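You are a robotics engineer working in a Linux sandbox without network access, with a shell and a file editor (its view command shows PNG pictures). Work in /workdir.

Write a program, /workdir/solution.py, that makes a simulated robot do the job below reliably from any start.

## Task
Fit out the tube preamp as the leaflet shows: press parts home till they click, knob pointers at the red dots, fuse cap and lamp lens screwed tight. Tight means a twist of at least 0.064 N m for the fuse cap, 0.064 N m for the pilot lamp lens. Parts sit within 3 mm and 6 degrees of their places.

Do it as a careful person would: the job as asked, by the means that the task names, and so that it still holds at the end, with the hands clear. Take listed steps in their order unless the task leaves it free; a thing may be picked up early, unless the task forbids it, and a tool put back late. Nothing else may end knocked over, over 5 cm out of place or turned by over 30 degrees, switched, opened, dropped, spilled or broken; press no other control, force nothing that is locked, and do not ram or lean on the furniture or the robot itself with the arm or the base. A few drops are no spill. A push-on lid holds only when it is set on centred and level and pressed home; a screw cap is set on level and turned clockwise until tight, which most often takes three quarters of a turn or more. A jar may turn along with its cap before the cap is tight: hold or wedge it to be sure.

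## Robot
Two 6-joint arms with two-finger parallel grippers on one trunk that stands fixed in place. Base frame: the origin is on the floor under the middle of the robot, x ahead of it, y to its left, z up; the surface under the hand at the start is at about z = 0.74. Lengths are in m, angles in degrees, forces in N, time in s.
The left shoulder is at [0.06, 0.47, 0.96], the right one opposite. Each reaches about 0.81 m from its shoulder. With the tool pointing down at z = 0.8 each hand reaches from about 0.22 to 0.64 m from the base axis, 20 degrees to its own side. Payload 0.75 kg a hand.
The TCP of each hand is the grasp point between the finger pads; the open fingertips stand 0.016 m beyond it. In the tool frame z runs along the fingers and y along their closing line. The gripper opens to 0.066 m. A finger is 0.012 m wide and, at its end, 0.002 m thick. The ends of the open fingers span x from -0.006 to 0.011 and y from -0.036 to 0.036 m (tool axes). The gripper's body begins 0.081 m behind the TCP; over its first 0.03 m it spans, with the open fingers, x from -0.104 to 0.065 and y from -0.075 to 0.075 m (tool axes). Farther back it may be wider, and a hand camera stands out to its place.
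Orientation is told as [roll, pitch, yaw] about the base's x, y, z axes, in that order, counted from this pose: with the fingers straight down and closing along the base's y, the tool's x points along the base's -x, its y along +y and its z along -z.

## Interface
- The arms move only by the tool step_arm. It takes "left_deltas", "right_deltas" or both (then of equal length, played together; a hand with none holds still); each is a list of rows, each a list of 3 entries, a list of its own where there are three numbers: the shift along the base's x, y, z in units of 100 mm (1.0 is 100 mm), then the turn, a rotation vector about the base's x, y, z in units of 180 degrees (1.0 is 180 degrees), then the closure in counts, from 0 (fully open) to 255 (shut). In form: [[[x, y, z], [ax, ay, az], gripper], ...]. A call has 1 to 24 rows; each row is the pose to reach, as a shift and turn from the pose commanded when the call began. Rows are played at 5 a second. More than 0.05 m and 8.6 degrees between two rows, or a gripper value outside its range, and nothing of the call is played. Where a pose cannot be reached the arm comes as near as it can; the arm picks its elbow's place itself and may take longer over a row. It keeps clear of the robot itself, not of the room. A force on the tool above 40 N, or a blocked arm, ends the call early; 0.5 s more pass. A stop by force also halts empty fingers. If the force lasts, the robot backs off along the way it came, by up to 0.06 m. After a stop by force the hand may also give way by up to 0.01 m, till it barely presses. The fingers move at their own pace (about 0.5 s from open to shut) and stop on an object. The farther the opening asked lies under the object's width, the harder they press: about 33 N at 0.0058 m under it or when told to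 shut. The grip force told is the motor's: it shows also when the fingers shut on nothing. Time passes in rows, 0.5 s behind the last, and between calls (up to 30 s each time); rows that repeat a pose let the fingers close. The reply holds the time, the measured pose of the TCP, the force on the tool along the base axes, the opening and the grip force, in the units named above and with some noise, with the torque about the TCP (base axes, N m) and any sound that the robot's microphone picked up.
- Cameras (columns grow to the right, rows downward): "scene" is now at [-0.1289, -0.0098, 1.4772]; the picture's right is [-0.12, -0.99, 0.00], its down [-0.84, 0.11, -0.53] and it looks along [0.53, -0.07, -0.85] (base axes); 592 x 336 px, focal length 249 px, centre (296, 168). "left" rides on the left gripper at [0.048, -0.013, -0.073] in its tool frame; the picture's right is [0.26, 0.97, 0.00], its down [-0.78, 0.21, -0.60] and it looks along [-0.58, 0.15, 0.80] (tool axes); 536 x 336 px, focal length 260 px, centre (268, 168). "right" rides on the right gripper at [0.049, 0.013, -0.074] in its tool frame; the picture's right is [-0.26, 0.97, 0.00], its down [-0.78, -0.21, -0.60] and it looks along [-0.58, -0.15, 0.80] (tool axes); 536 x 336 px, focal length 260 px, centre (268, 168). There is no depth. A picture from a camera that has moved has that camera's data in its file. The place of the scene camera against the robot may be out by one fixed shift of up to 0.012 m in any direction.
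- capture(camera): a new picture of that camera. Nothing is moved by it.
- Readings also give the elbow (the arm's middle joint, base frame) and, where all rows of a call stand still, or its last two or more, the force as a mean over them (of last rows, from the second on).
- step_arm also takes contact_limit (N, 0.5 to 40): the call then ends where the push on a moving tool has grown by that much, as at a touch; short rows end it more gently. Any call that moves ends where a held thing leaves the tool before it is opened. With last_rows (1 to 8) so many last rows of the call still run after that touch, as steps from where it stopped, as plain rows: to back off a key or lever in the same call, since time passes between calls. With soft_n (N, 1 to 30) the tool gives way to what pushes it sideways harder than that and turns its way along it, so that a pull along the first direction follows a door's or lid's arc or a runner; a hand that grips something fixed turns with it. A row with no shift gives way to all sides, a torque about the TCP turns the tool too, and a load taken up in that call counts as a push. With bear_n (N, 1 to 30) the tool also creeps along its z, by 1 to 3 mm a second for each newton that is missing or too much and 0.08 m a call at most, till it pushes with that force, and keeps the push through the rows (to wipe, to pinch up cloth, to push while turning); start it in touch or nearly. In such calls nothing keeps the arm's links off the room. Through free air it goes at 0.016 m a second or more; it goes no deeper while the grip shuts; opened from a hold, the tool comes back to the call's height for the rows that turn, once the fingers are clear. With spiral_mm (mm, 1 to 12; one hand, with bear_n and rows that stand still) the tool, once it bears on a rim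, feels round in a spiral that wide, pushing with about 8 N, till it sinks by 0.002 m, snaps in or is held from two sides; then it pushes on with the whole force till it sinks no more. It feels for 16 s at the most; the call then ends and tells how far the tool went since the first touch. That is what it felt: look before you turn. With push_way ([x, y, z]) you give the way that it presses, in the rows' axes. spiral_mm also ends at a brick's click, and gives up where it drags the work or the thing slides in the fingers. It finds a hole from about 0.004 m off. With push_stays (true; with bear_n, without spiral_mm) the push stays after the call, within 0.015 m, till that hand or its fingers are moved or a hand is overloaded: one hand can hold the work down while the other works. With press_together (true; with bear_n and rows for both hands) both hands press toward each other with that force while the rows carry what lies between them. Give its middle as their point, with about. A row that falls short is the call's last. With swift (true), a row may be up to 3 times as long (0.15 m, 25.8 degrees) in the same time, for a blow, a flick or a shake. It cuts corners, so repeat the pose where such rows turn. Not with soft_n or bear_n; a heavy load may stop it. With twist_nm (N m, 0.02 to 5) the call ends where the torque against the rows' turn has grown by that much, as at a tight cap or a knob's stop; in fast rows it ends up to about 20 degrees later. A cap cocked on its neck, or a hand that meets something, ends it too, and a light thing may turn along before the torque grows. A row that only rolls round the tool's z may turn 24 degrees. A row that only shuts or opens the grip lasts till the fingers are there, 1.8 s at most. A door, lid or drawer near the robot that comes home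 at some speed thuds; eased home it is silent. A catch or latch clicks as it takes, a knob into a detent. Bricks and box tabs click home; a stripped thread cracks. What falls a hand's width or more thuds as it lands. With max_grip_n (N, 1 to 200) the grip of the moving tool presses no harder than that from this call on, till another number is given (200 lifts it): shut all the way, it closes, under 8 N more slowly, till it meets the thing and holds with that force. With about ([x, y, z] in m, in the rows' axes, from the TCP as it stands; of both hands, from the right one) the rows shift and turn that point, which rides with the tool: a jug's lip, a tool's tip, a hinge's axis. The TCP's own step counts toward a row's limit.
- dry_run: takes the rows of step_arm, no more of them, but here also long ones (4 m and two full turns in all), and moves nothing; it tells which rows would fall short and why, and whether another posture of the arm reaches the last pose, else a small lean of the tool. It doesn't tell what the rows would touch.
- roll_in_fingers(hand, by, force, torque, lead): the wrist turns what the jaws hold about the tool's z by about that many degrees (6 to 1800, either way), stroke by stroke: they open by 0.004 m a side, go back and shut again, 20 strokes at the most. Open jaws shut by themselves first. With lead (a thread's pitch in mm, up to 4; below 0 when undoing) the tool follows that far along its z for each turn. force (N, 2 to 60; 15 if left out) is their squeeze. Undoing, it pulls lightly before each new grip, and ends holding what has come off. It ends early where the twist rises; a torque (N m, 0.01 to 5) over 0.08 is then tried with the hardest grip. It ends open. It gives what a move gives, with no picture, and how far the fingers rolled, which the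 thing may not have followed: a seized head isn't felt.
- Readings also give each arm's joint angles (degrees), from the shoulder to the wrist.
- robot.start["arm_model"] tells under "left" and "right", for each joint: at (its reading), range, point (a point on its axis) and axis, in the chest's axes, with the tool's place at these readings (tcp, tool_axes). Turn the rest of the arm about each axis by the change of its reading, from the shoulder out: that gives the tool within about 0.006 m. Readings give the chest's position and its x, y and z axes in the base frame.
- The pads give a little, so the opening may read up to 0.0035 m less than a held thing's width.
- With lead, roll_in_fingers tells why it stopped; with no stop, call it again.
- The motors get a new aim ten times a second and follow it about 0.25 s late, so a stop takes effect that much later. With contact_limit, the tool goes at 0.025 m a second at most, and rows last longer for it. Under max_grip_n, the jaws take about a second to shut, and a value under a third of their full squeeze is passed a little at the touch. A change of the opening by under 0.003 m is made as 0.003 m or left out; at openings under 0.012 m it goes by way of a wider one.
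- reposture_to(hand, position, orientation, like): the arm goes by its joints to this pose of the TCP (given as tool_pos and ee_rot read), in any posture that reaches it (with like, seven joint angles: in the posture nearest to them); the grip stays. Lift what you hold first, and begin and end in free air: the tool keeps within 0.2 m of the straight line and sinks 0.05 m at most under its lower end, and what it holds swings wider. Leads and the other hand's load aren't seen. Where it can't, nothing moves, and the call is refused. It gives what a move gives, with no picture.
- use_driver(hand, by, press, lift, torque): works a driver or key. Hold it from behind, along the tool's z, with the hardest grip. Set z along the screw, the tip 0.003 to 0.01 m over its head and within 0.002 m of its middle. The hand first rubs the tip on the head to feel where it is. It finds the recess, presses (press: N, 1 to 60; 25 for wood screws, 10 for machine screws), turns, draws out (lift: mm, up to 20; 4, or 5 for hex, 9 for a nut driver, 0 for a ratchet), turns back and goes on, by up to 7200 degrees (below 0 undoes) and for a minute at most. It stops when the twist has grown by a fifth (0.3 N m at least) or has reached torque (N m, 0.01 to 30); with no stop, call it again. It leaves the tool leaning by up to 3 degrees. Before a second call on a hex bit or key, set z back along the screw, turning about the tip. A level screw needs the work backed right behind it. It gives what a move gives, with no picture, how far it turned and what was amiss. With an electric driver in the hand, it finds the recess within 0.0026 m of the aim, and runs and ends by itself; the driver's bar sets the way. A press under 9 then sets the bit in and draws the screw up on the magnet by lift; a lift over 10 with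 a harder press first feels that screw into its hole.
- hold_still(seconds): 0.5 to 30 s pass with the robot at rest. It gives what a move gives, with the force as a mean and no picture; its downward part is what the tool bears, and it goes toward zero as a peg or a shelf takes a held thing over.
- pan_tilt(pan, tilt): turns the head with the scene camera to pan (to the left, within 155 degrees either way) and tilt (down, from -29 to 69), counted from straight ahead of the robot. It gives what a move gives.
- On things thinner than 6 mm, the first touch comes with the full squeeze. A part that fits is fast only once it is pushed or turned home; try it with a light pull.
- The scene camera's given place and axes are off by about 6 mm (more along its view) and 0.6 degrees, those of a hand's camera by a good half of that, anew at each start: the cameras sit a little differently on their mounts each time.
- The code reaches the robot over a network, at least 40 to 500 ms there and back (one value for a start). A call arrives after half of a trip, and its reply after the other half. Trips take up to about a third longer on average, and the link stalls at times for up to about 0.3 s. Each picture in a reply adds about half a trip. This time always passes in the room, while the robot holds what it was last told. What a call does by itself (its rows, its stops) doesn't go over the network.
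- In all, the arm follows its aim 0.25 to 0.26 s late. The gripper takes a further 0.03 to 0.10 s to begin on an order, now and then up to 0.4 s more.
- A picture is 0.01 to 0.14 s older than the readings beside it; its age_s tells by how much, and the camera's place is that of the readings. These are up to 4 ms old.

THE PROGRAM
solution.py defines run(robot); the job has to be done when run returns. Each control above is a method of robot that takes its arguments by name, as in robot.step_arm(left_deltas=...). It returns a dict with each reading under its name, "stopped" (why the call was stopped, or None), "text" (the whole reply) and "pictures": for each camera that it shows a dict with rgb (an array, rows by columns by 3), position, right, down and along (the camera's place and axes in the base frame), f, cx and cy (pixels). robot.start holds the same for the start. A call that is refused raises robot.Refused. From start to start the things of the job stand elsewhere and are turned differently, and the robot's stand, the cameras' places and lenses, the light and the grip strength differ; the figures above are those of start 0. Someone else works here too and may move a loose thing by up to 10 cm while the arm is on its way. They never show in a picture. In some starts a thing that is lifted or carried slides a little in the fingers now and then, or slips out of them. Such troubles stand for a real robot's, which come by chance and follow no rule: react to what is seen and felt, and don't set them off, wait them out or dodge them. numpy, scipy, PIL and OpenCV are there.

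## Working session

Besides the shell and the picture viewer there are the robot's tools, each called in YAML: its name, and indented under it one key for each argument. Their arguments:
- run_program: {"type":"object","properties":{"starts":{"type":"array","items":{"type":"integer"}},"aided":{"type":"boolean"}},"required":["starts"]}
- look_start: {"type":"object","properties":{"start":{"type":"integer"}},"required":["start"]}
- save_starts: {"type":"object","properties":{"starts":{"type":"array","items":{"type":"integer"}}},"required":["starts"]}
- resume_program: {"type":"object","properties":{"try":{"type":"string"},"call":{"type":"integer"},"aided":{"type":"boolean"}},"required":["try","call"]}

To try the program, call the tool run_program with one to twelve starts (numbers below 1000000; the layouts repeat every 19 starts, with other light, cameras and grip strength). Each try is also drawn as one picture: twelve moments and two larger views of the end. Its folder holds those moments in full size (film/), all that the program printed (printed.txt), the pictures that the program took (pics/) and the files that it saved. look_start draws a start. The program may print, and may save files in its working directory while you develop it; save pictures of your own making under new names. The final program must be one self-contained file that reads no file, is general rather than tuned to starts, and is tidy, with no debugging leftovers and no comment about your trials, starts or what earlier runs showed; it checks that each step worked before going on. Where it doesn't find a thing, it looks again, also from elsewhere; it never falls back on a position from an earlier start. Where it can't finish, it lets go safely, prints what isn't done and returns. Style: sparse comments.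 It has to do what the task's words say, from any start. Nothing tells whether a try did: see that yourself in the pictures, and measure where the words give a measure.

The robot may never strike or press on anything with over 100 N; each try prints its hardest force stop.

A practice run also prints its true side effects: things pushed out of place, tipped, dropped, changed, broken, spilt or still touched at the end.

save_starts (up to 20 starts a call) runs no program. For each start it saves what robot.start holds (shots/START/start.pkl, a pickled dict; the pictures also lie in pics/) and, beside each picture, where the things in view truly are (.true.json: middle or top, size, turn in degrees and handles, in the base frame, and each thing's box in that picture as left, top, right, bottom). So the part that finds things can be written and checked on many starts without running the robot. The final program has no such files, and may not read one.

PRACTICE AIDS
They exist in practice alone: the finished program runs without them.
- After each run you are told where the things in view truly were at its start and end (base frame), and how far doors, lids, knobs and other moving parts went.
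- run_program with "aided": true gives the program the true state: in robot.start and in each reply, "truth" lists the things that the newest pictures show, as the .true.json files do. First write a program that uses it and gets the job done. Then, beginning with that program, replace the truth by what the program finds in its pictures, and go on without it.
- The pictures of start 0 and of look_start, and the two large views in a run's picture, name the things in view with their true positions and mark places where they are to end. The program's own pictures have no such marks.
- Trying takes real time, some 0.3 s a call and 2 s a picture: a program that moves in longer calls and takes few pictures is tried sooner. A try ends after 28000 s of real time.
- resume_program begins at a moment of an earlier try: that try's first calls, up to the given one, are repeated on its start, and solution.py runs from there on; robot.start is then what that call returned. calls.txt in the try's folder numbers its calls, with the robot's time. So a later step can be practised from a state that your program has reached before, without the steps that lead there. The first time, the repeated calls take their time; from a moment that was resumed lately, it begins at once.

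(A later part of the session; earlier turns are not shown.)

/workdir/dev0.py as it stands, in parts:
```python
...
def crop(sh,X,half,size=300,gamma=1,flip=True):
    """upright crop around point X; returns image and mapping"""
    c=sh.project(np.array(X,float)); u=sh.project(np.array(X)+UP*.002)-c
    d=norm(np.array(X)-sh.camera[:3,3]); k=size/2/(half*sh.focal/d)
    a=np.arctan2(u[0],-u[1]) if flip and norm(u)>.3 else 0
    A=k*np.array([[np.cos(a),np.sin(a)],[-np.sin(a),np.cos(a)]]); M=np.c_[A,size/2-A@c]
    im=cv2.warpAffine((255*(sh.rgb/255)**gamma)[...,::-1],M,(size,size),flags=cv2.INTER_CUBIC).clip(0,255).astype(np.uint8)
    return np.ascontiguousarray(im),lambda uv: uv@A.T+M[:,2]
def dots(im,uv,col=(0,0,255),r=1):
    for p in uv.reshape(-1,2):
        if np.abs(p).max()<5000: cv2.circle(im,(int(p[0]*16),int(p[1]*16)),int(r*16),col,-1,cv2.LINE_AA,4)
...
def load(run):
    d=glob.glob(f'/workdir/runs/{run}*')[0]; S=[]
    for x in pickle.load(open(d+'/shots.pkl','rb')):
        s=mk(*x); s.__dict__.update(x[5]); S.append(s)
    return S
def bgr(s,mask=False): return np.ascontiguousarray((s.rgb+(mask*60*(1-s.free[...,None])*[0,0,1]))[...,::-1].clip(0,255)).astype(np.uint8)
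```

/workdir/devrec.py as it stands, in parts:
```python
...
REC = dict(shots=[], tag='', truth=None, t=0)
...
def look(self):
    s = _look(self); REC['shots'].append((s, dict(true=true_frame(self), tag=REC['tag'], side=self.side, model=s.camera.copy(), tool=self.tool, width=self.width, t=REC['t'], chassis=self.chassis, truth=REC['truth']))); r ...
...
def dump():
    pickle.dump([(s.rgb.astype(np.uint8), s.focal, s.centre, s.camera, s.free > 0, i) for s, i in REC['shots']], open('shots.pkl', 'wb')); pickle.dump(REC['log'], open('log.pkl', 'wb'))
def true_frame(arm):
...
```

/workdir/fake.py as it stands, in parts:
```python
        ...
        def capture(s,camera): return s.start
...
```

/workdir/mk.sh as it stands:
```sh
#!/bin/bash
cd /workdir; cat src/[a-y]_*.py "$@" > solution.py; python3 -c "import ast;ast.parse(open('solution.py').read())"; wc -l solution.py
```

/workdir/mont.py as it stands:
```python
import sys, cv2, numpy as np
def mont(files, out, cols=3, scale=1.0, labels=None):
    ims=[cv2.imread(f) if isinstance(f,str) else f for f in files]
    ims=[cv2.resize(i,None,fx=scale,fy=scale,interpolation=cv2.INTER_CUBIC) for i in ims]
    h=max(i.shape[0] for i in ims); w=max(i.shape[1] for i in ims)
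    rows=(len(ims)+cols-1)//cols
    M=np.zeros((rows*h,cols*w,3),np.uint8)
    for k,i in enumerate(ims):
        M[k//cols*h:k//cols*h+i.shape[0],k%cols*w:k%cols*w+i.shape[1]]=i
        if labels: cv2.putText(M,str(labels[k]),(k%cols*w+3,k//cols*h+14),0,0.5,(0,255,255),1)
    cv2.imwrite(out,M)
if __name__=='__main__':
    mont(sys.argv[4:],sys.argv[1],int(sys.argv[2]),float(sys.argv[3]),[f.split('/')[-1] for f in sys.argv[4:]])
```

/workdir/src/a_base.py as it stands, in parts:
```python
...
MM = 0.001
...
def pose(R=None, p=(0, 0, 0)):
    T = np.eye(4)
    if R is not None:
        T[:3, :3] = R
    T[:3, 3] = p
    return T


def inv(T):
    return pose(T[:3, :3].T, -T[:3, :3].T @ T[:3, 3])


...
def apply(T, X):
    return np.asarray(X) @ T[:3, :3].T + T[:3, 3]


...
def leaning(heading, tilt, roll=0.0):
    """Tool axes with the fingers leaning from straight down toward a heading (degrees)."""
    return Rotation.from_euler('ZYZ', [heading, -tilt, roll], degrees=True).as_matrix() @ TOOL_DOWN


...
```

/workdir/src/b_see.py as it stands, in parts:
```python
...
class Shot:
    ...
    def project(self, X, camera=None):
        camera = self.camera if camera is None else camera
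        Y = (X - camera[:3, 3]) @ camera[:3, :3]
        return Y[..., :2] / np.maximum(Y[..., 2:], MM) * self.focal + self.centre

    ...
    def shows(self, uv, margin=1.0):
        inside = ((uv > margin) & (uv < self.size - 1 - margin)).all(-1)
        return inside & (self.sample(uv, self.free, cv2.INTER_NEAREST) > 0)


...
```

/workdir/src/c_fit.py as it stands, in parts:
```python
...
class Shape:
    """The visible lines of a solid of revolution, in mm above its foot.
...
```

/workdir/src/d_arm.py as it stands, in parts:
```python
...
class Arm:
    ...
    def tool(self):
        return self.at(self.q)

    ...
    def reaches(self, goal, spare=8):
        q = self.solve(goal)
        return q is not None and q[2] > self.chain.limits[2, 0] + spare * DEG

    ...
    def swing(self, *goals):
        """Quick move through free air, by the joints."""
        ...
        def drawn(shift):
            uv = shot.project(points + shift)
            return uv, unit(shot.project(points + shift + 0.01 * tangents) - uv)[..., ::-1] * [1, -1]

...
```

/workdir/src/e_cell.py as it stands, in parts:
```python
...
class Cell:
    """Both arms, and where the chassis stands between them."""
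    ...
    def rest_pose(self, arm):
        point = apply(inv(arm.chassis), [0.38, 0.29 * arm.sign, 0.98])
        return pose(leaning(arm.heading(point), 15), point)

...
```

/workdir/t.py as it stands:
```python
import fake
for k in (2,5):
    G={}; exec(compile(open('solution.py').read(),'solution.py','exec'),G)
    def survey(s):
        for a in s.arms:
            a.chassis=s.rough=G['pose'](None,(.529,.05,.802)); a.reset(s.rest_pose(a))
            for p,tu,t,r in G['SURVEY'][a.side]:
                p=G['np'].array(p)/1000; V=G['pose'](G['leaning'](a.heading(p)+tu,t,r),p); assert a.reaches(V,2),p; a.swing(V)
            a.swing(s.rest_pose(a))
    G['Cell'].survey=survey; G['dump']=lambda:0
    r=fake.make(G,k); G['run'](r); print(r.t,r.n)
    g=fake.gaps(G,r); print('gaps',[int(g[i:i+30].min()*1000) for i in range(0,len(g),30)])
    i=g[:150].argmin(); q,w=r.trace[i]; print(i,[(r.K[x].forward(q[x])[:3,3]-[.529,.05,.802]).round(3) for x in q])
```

View /workdir/v/a.png

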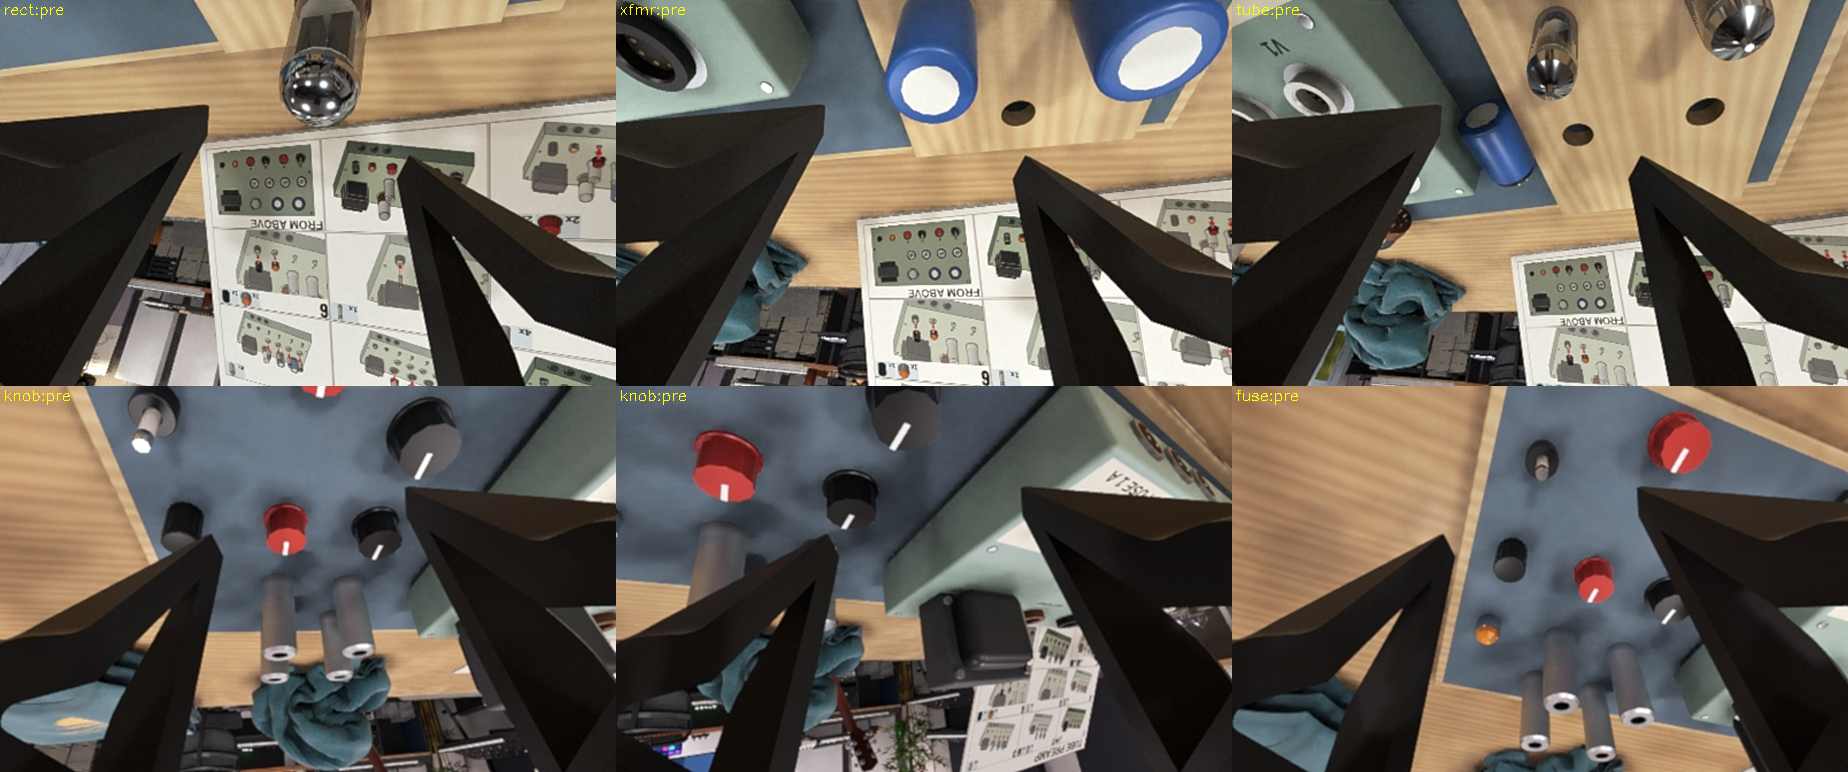

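```bash
cd /workdir && cat > t2.py <<'EOF'
from dev0 import *
ims=[];lab=[]
def first(S,tag,k=0,side=None): return [s for s in S if s.tag==tag and (side is None or s.side==side)][k]
A=load('011_start2'); B=load('011_start5'); C=load('010_start2')
for S,n,src,h in ((A,'rect',(153,268,-43),82),(A,'xfmr',(90,230,-43),59),(A,'tube',(20,235,-43),58),(C,'shield',(88,-275,-50),63),(B,'fuse',(-50,-335,-50),32)):
    a=first(S,n+':at'); ims.append(crop(a,(np.array(src)+[0,0,h*.55])*MM,h*.62*MM,330,.8)[0])
    sh=first(S,n+':shut'); b=first(S,n+':lift'); X=apply(b.tool@inv(sh.tool),(np.array(src)+[0,0,h*.55])*MM); ims.append(crop(b,X,h*.62*MM,330,.8)[0])
ims=ims[::2]+ims[1::2]
O=[s for s in C if s.tag in('rect:hover','xfmr:hover','tube:after','shield:after')]
for tag,side,X,h in (('rect:hover','right',(62,-22,50),50),('xfmr:hover','right',(62,50,35),40),('tube:after','right',(2,-22,30),36),('shield:after','left',(2,-22,30),38),('shield:after','right',(2,-22,34),38)):
    ims.append(crop(first(C,tag,0,side),np.array(X)*MM,h*MM,330,.8)[0])
mont(ims,'v/a.png',5,1)
EOF
python3 t2.py
```

```text
(no output)
```

View /workdir/v/a.png

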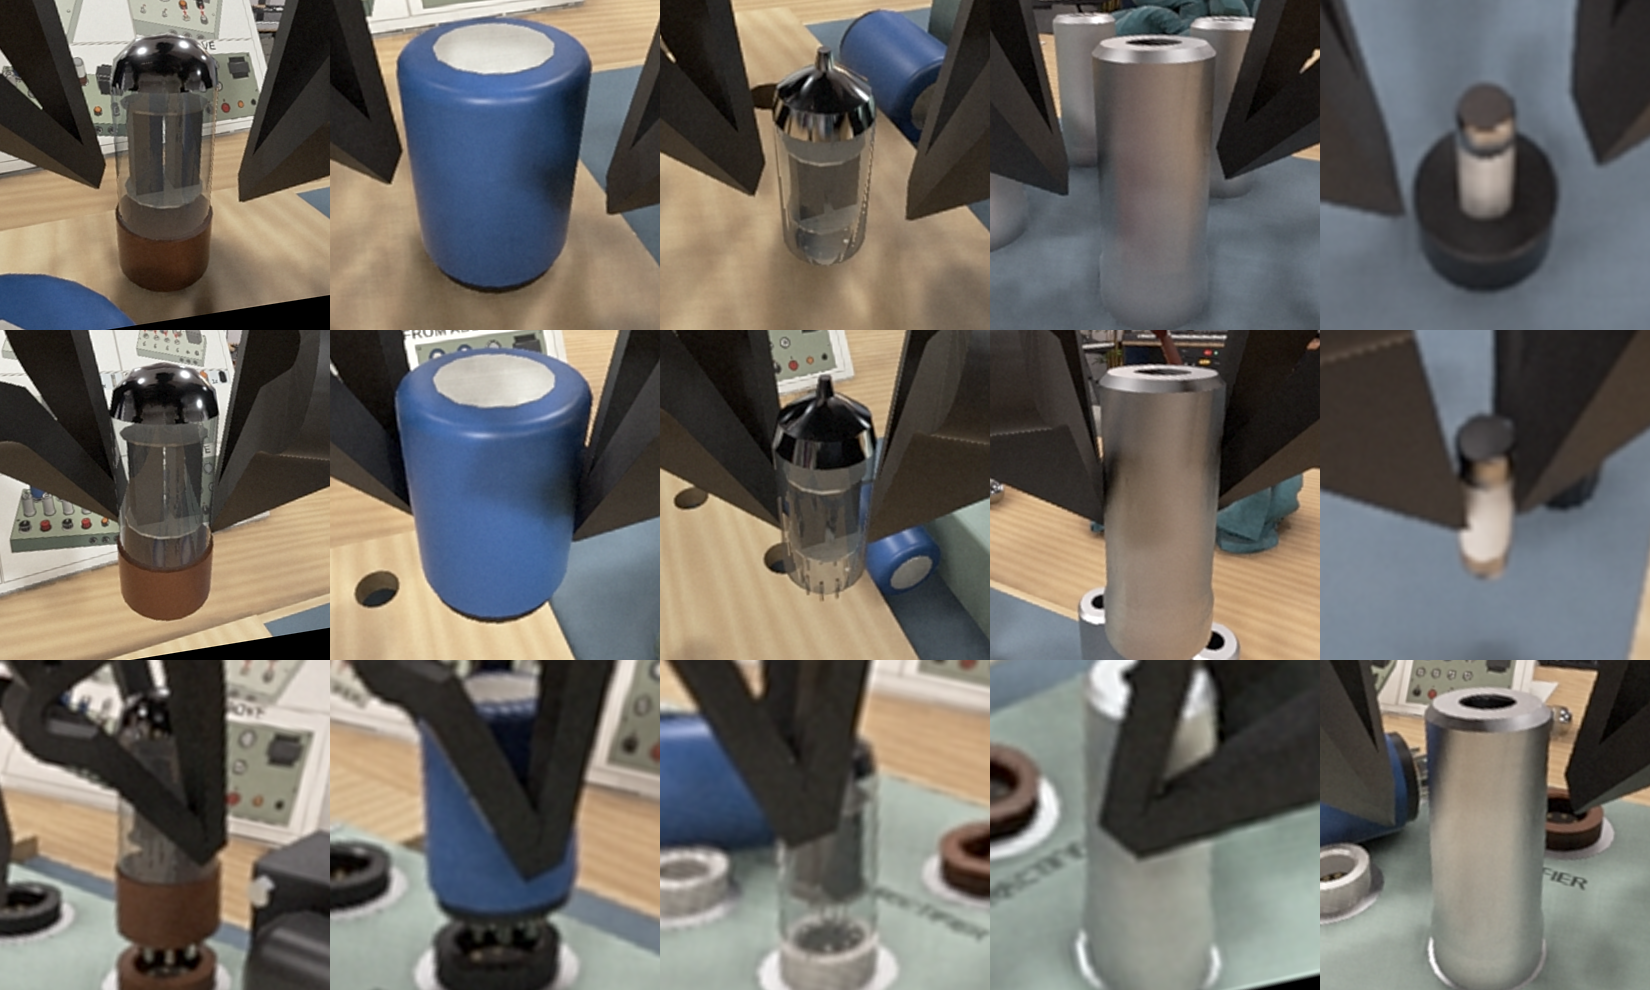

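```bash
cd /workdir && cat > exp6.py <<'EOF'

def view_pose(arm, target, distance, rise, turn):
    heading = arm.heading(target) + turn
    R = leaning(heading, 57 - rise)
    return pose(R, target - distance * leaning(heading, 90 - rise)[:, 2] - R @ arm.mount[:3, 3])

def run(robot):
    c = Cell(robot); c.survey()
    REC['extra'] = dict(scene=robot.capture(camera='scene')['pictures']['scene'], arms=[(a.chassis, a.offsets, a.mount, a.jaw) for a in c.arms])
    for a in c.arms:
        for k, (x, z, d, rise, turn) in enumerate([(0, -30, .28, 57, 0), (20, -30, .28, 52, 40), (20, -30, .28, 52, -40), (120, -20, .24, 48, 0), (110, -10, .2, 42, 30), (110, -10, .2, 42, -30),
                                  (30, -10, .19, 50, -50), (-20, -10, .18, 60, 0), (30, -10, .19, 50, 50), (-30, -20, .2, 40, 0)]):
            V = view_pose(a, np.array([x, 270 * a.sign, z]) * MM, d, rise, turn)
            if not a.reaches(V, 2): print('skip', a.side, k); continue
            a.swing(V); REC['tag'] = 'view%d' % k; a.look()
            if VERBOSE: print(a.side, k, V[:3, 3] * 1000)
        a.swing(c.rest_pose(a))
VERBOSE = False
EOF
sed -i "s/pickle.dump(REC\['log'\], open('log.pkl', 'wb'))/pickle.dump(REC['log'], open('log.pkl', 'wb')); pickle.dump(REC.get('extra'), open('extra.pkl', 'wb'))/" devrec.py
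./mk.sh exp6.py devrec.py; sed -i "s/^    r=fake.make/    G['VERBOSE']=True; r=fake.make/; s/for k in (2,5)/for k in (2,)/" t.py; python3 t.py
```

```text
736 solution.py
left 0 [-95.4 314.4 130.6]
left 1 [-93.8 236.2 120.9]
left 2 [-33.1 376.2 120.9]
left 3 [ 24.9 307.9  92.6]
left 4 [ 26.5 260.6  64.6]
left 5 [ 60.1 337.6  64.6]
left 6 [ 16.3 335.3  67.8]
left 7 [-59.3 297.1  69.3]
left 8 [-31.9 245.2  67.8]
left 9 [-106.7  310.2   51.7]
right 0 [ -86.8 -330.1  130.8]
right 1 [ -14.9 -383.9  121.1]
right 2 [ -98.2 -255.4  121.1]
right 3 [  30.9 -321.1   92.7]
right 4 [  70.  -344.3   64.7]
right 5 [  25.7 -272.5   64.7]
right 6 [ -35.3 -255.1   67.9]
right 7 [ -54.5 -303.2   69.5]
right 8 [  26.6 -336.9   67.9]
right 9 [ -98.7 -323.2   51.7]
122.70000000000005 41
gaps [101, 101, 36, 3, 150, 210, 114, 188, 449, 464, 433, 425, 339, 348, 424]
105 [array([-0.1,  0. ,  0.1]), array([-0.2, -0.1,  0.2])]
```

run_program:
  starts: [0,3,8,9,10]
  aided: true

```text
start 0: the program ran to its end; ended at 132 s after 74 calls; force stops 0; side effects: none; picture: runs/012_start0/film.png
truly, at the start (base frame, m): preamp chassis middle [0.519, 0.061, 0.808], turned -91.0 degrees; small vacuum tube middle [0.484, 0.361, 0.788], turned -91.0 degrees; tube shield middle [0.666, -0.157, 0.783], turned -91.0 degrees; small vacuum tube middle [0.483, 0.296, 0.788], turned -91.0 degrees; tube shield middle [0.665, -0.217, 0.783], turned -91.0 degrees; small vacuum tube middle [0.544, 0.36, 0.788], turned -91.0 degrees; tube shield middle [0.604, -0.156, 0.783], turned -91.0 degrees; small vacuum tube middle [0.543, 0.295, 0.788], turned -91.0 degrees; tube shield middle [0.603, -0.216, 0.783], turned -91.0 degrees; input transformer middle [0.614, 0.364, 0.788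], turned -91.0 degrees; input transformer middle [0.613, 0.289, 0.788], turned -91.0 degrees; large rectifier tube middle [0.676, 0.326, 0.8], turned -91.0 degrees; gain knob middle [0.531, -0.155, 0.761], turned -91.0 degrees; level knob middle [0.53, -0.215, 0.761], turned -91.0 degrees; gain knob middle [0.466, -0.154, 0.761], turned -91.0 degrees; level knob middle [0.465, -0.214, 0.761], turned -91.0 degrees
truly, at the end (base frame, m): preamp chassis middle [0.519, 0.061, 0.808], turned -91.0 degrees; ceramic fuse middle [0.464, -0.274, 0.768], turned -91.0 degrees; small vacuum tube middle [0.484, 0.361, 0.788], turned -91.0 degrees; tube shield middle [0.666, -0.157, 0.783], turned -91.0 degrees; small vacuum tube middle [0.483, 0.296, 0.788], turned -91.0 degrees; tube shield middle [0.665, -0.217, 0.783], turned -91.0 degrees; small vacuum tube middle [0.544, 0.36, 0.788], turned -91.0 degrees; tube shield middle [0.604, -0.156, 0.783], turned -91.0 degrees; small vacuum tube middle [0.543, 0.295, 0.788], turned -91.0 degrees; tube shield middle [0.603, -0.216, 0.783], turned -91.0 degrees; input transformer middle [0.614, 0.364, 0.788], turned -91.0 degrees; input transformer middle [0.613, 0.289, 0.788], turned -91.0 degrees; large rectifier tube middle [0.676, 0.326, 0.8], turned -91.0 degrees; gain knob middle [0.531, -0.155, 0.761], turned -91.0 degrees; level knob middle [0.53, -0.215, 0.761], turned -91.0 degrees; gain knob middle [0.466, -0.154, 0.761], turned -91.0 degrees

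start 3: the program ran to its end; ended at 140 s after 74 calls; force stops 0; side effects: none; picture: runs/012_start3/film.png
truly, at the start (base frame, m): preamp chassis middle [0.539, 0.056, 0.808], turned -88.0 degrees; small vacuum tube middle [0.489, 0.354, 0.788], turned -88.0 degrees; tube shield middle [0.697, -0.154, 0.783], turned -88.0 degrees; small vacuum tube middle [0.491, 0.289, 0.788], turned -88.0 degrees; tube shield middle [0.699, -0.214, 0.783], turned -88.0 degrees; small vacuum tube middle [0.549, 0.356, 0.788], turned -88.0 degrees; tube shield middle [0.635, -0.156, 0.783], turned -88.0 degrees; small vacuum tube middle [0.551, 0.291, 0.788], turned -88.0 degrees; tube shield middle [0.637, -0.216, 0.783], turned -88.0 degrees; input transformer middle [0.618, 0.364, 0.788], turned -88.0 degrees; input transformer middle [0.621, 0.289, 0.788], turned -88.0 degrees; large rectifier tube middle [0.683, 0.329, 0.8], turned -88.0 degrees; gain knob middle [0.562, -0.158, 0.761], turned -88.0 degrees; level knob middle [0.564, -0.218, 0.761], turned -88.0 degrees; gain knob middle [0.497, -0.161, 0.761], turned -88.0 degrees; level knob middle [0.499, -0.221, 0.761], turned -88.0 degrees
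truly, at the end (base frame, m): preamp chassis middle [0.539, 0.056, 0.808], turned -88.0 degrees; ceramic fuse middle [0.501, -0.281, 0.768], turned -88.0 degrees; small vacuum tube middle [0.489, 0.354, 0.788], turned -88.0 degrees; tube shield middle [0.697, -0.154, 0.783], turned -88.0 degrees; small vacuum tube middle [0.491, 0.289, 0.788], turned -88.0 degrees; tube shield middle [0.699, -0.214, 0.783], turned -88.0 degrees; small vacuum tube middle [0.549, 0.356, 0.788], turned -88.0 degrees; tube shield middle [0.635, -0.156, 0.783], turned -88.0 degrees; small vacuum tube middle [0.551, 0.291, 0.788], turned -88.0 degrees; tube shield middle [0.637, -0.216, 0.783], turned -88.0 degrees; input transformer middle [0.618, 0.364, 0.788], turned -88.0 degrees; input transformer middle [0.621, 0.289, 0.788], turned -88.0 degrees; large rectifier tube middle [0.683, 0.329, 0.8], turned -88.0 degrees; gain knob middle [0.562, -0.158, 0.761], turned -88.0 degrees; level knob middle [0.564, -0.218, 0.761], turned -88.0 degrees; gain knob middle [0.497, -0.161, 0.761], turned -88.0 degrees

start 8: the program ran to its end; ended at 122 s after 74 calls; force stops 0; side effects: none; picture: runs/012_start8/film.png
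truly, at the start (base frame, m): preamp chassis middle [0.515, 0.029, 0.808], turned -90.0 degrees; ceramic fuse middle [0.464, -0.306, 0.768], turned -90.0 degrees; small vacuum tube middle [0.476, 0.329, 0.788], turned -90.0 degrees; tube shield middle [0.665, -0.187, 0.783], turned -90.0 degrees; small vacuum tube middle [0.476, 0.264, 0.788], turned -90.0 degrees; tube shield middle [0.665, -0.247, 0.783], turned -90.0 degrees; small vacuum tube middle [0.536, 0.329, 0.788], turned -90.0 degrees; tube shield middle [0.603, -0.186, 0.783], turned -90.0 degrees; small vacuum tube middle [0.536, 0.264, 0.788], turned -90.0 degrees; tube shield middle [0.603, -0.246, 0.783], turned -90.0 degrees; input transformer middle [0.606, 0.334, 0.788], turned -90.0 degrees; input transformer middle [0.606, 0.259, 0.788], turned -90.0 degrees; large rectifier tube middle [0.669, 0.296, 0.8], turned -90.0 degrees; gain knob middle [0.53, -0.186, 0.761], turned -90.0 degrees; level knob middle [0.53, -0.246, 0.761], turned -90.0 degrees; gain knob middle [0.465, -0.186, 0.761], turned -90.0 degrees
truly, at the end (base frame, m): preamp chassis middle [0.515, 0.029, 0.808], turned -90.0 degrees; ceramic fuse middle [0.464, -0.306, 0.768], turned -90.0 degrees; small vacuum tube middle [0.476, 0.329, 0.788], turned -90.0 degrees; tube shield middle [0.665, -0.187, 0.783], turned -90.0 degrees; small vacuum tube middle [0.476, 0.264, 0.788], turned -90.0 degrees; tube shield middle [0.665, -0.247, 0.783], turned -90.0 degrees; small vacuum tube middle [0.536, 0.329, 0.788], turned -90.0 degrees; tube shield middle [0.603, -0.186, 0.783], turned -90.0 degrees; small vacuum tube middle [0.536, 0.264, 0.788], turned -90.0 degrees; tube shield middle [0.603, -0.246, 0.783], turned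 -90.0 degrees; input transformer middle [0.606, 0.334, 0.788], turned -90.0 degrees; input transformer middle [0.606, 0.259, 0.788], turned -90.0 degrees; large rectifier tube middle [0.669, 0.296, 0.8], turned -90.0 degrees; gain knob middle [0.53, -0.186, 0.761], turned -90.0 degrees; level knob middle [0.53, -0.246, 0.761], turned -90.0 degrees; gain knob middle [0.465, -0.186, 0.761], turned -90.0 degrees

start 9: the program ran to its end; ended at 123 s after 74 calls; force stops 0; side effects: none; picture: runs/012_start9/film.png
truly, at the start (base frame, m): preamp chassis middle [0.528, 0.061, 0.808], turned -92.0 degrees; small vacuum tube middle [0.499, 0.363, 0.788], turned -92.0 degrees; tube shield middle [0.67, -0.159, 0.783], turned -92.0 degrees; small vacuum tube middle [0.497, 0.298, 0.788], turned -92.0 degrees; tube shield middle [0.667, -0.219, 0.783], turned -92.0 degrees; small vacuum tube middle [0.559, 0.36, 0.788], turned -92.0 degrees; tube shield middle [0.608, -0.157, 0.783], turned -92.0 degrees; small vacuum tube middle [0.556, 0.295, 0.788], turned -92.0 degrees; tube shield middle [0.605, -0.217, 0.783], turned -92.0 degrees; input transformer middle [0.629, 0.363, 0.788], turned -92.0 degrees; input transformer middle [0.626, 0.288, 0.788], turned -92.0 degrees; large rectifier tube middle [0.691, 0.323, 0.8], turned -92.0 degrees; gain knob middle [0.535, -0.154, 0.761], turned -92.0 degrees; level knob middle [0.532, -0.214, 0.761], turned -92.0 degrees; gain knob middle [0.47, -0.152, 0.761], turned -92.0 degrees; level knob middle [0.467, -0.212, 0.761], turned -92.0 degrees
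truly, at the end (base frame, m): preamp chassis middle [0.528, 0.061, 0.808], turned -92.0 degrees; ceramic fuse middle [0.465, -0.272, 0.768], turned -92.0 degrees; small vacuum tube middle [0.499, 0.363, 0.788], turned -92.0 degrees; tube shield middle [0.67, -0.159, 0.783], turned -92.0 degrees; small vacuum tube middle [0.497, 0.298, 0.788], turned -92.0 degrees; tube shield middle [0.667, -0.219, 0.783], turned -92.0 degrees; small vacuum tube middle [0.559, 0.36, 0.788], turned -92.0 degrees; tube shield middle [0.608, -0.157, 0.783], turned -92.0 degrees; small vacuum tube middle [0.556, 0.295, 0.788], turned -92.0 degrees; tube shield middle [0.605, -0.217, 0.783], turned -92.0 degrees; input transformer middle [0.629, 0.363, 0.788], turned -92.0 degrees; input transformer middle [0.626, 0.288, 0.788], turned -92.0 degrees; large rectifier tube middle [0.691, 0.323, 0.8], turned -92.0 degrees; gain knob middle [0.535, -0.154, 0.761], turned -92.0 degrees; level knob middle [0.532, -0.214, 0.761], turned -92.0 degrees; gain knob middle [0.47, -0.152, 0.761], turned -92.0 degrees

start 10: the program ran to its end; ended at 149 s after 74 calls; force stops 0; side effects: none; picture: runs/012_start10/film.png
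truly, at the start (base frame, m): preamp chassis middle [0.533, 0.064, 0.808], turned -92.0 degrees; small vacuum tube middle [0.503, 0.365, 0.788], turned -92.0 degrees; tube shield middle [0.676, -0.156, 0.783], turned -92.0 degrees; small vacuum tube middle [0.501, 0.3, 0.788], turned -92.0 degrees; tube shield middle [0.675, -0.216, 0.783], turned -92.0 degrees; small vacuum tube middle [0.563, 0.363, 0.788], turned -92.0 degrees; tube shield middle [0.615, -0.154, 0.783], turned -92.0 degrees; small vacuum tube middle [0.561, 0.298, 0.788], turned -92.0 degrees; tube shield middle [0.613, -0.214, 0.783], turned -92.0 degrees; input transformer middle [0.633, 0.366, 0.788], turned -92.0 degrees; input transformer middle [0.631, 0.291, 0.788], turned -92.0 degrees; large rectifier tube middle [0.695, 0.327, 0.8], turned -92.0 degrees; gain knob middle [0.542, -0.151, 0.761], turned -92.0 degrees; level knob middle [0.54, -0.211, 0.761], turned -92.0 degrees; gain knob middle [0.477, -0.149, 0.761], turned -92.0 degrees; level knob middle [0.475, -0.209, 0.761], turned -92.0 degrees
truly, at the end (base frame, m): preamp chassis middle [0.533, 0.064, 0.808], turned -92.0 degrees; ceramic fuse middle [0.473, -0.269, 0.768], turned -92.0 degrees; small vacuum tube middle [0.503, 0.365, 0.788], turned -92.0 degrees; tube shield middle [0.676, -0.156, 0.783], turned -92.0 degrees; small vacuum tube middle [0.501, 0.3, 0.788], turned -92.0 degrees; tube shield middle [0.675, -0.216, 0.783], turned -92.0 degrees; small vacuum tube middle [0.563, 0.363, 0.788], turned -92.0 degrees; tube shield middle [0.615, -0.154, 0.783], turned -92.0 degrees; small vacuum tube middle [0.561, 0.298, 0.788], turned -92.0 degrees; tube shield middle [0.613, -0.214, 0.783], turned -92.0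 degrees; input transformer middle [0.633, 0.366, 0.788], turned -92.0 degrees; input transformer middle [0.631, 0.291, 0.788], turned -92.0 degrees; large rectifier tube middle [0.695, 0.327, 0.8], turned -92.0 degrees; gain knob middle [0.542, -0.151, 0.761], turned -92.0 degrees; level knob middle [0.54, -0.211, 0.761], turned -92.0 degrees; gain knob middle [0.477, -0.149, 0.761], turned -92.0 degrees
```

```bash
cd /workdir && cat > t2.py <<'EOF'
from dev0 import *
ims=[]
for k,views in ((0,(0,3)),(3,(1,4)),(9,(2,7)),(10,(0,5))):
    S=load('012_start%d'%k)
    for side in('left','right'):
        for v in views: ims.append(bgr([s for s in S if s.tag=='view%d'%v and s.side==side][0]))
mont(ims,'v/a.png',4,.9)
EOF
python3 t2.py
```

```text
(no output)
```

View /workdir/v/a.png

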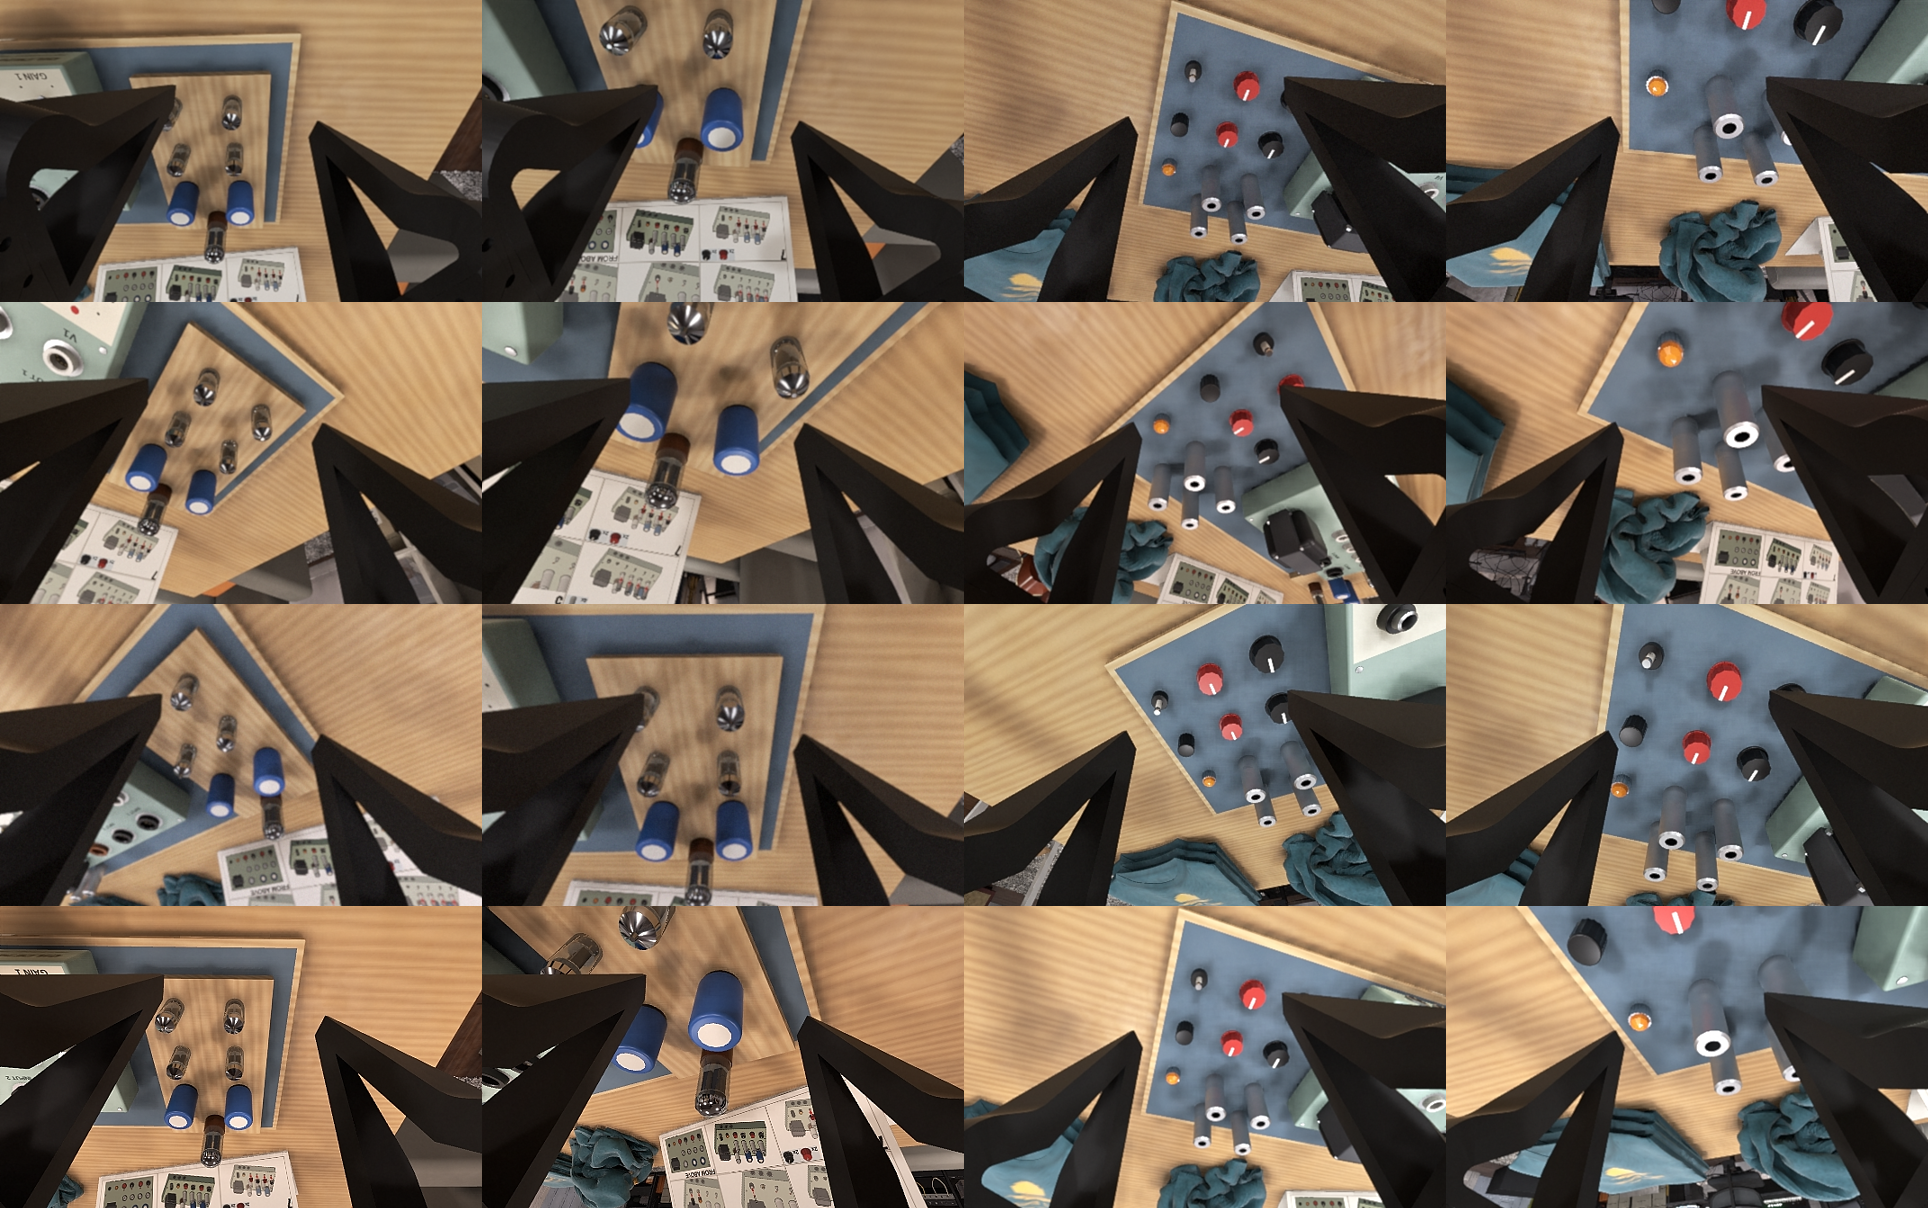

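```bash
cd /workdir && cat > sf.py <<'EOF'
from dev0 import *
PL=dict(rect=[(153,268,-43)],xfmr=[(90,305,-43),(90,230,-43)],tube=[(-40,300,-43),(-40,235,-43),(20,300,-43),(20,235,-43)],
 shield=[(150,-215,-50),(150,-275,-50),(88,-215,-50),(88,-275,-50)],gain=[(15,-215,-50),(-50,-215,-50)],level=[(15,-275,-50),(-50,-275,-50)],fuse=[(-50,-335,-50)],cap=[(15,-335,-50)],lens=[(88,-335,-50)],cup=[(-50,-335,-50)])
SH=dict(
rect=([(8,16,22,16),(26,14.3,64,14.3),(66,14.3,72,14),(72,14,78,10.5),(78,10.5,81.5,4)],[(7,16,'n'),(23,15.7,'n'),(67,14.3,'n')]),
xfmr=([(11,18,54,18),(54,18,58,15.5)],[(59,11.5,'nf'),(7.5,17,'n')]),
tube=([(10,10.2,42,10.2),(16,6.5,38,6.5),(43,10.2,48,9),(48,9,53,2.5),(53,1.5,58,1)],[(43,10.2,'n'),(48,9,'n'),(8,9.5,'n')]),
shield=([(12,12,60,12)],[(63,11,'nf'),(63,5,'nf'),(61,12,'n'),(0,12.5,'n')]),
gain=([(4,13.7,18,12.7)],[(19,12.5,'nf'),(0,16,'n'),(2.5,15.7,'n')]),
level=([(4,11.9,18,11)],[(19,10.8,'nf'),(0,14,'n'),(2.5,13.7,'n')]),
fuse=([(15,3,26,3),(27,3.2,32,3.2)],[(32,3.1,'nf'),(26.5,3.2,'n')]),
cap=([(1,10.2,22,10.2)],[(24,9.5,'nf'),(0,10.2,'n')]),
lens=([(1,10,9,10),(11,8.7,15,8),(15,8,19,5.5)],[(0,10,'n'),(10,8.8,'n'),(15,8,'f')]),
cup=([(1,9,12,9)],[(13,9,'nf'),(0,9,'n')]))
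def shots(runs=(0,3,8,9,10)):
    S=[s for k in runs for s in load('012_start%d'%k) if s.tag.startswith('view')]
    for s in S: s.items=[(n,p) for n in PL for p in PL[n] if (p[1]>0)==(s.side=='left')]
    return S
def close():
    S=[]
    for run,seq in (('011_start2',[('rect',0),('xfmr',1),('xfmr',0),('tube',3),('tube',1),('tube',2)]),('010_start2',[('rect',0),('xfmr',1),('tube',3),('shield',3)]),('011_start5',[None,('gain',1),('fuse',0),('cap',0),('lens',0)]),('010_start5',[('fuse',0),('lens',0),('cap',0),None]),('009_start2',None),('009_start5',None)):
        if seq is None: continue
        A=[s for s in load(run) if s.tag.endswith(':at')]
        for s,it in zip(A,seq):
            if it: s.items=[(it[0],PL[it[0]][it[1]])]+[('cup',PL['cup'][0])]*(it[0]=='fuse'); S.append(s)
    return S
def overlay(s,n,p,SH,size=260,cam=None):
    h=max(w[2] for w in SH[n][0]); h=max([h]+[r[0] for r in SH[n][1]]); X=(np.array(p)+[0,0,h/2])*MM
    im,m=crop(s,X,max(h*.65,22)*MM,size,.7); dots(im,m(Shape(*SH[n]).drawn(s,pose(None,np.array(p)*MM)[None])[1]),r=.9); return im
if __name__=='__main__':
    C=close(); ims=[]
    for n in PL:
        c=[(s,p) for s in C for m,p in s.items if m==n][:1]
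        V=[s for s in shots((8,)) if s.tag in('view7','view4','view6')]
        for s in V:
            for m,p in s.items:
                if m==n and s.shows(s.project(np.array(p)*MM+[0,0,.02])[None],25)[0]: c.append((s,p))
        ims+=[overlay(s,n,p,SH,300) for s,p in (c*2)[:2]]
    mont(ims,'v/a.png',6,1)
EOF
python3 sf.py
```

```text
(no output)
```

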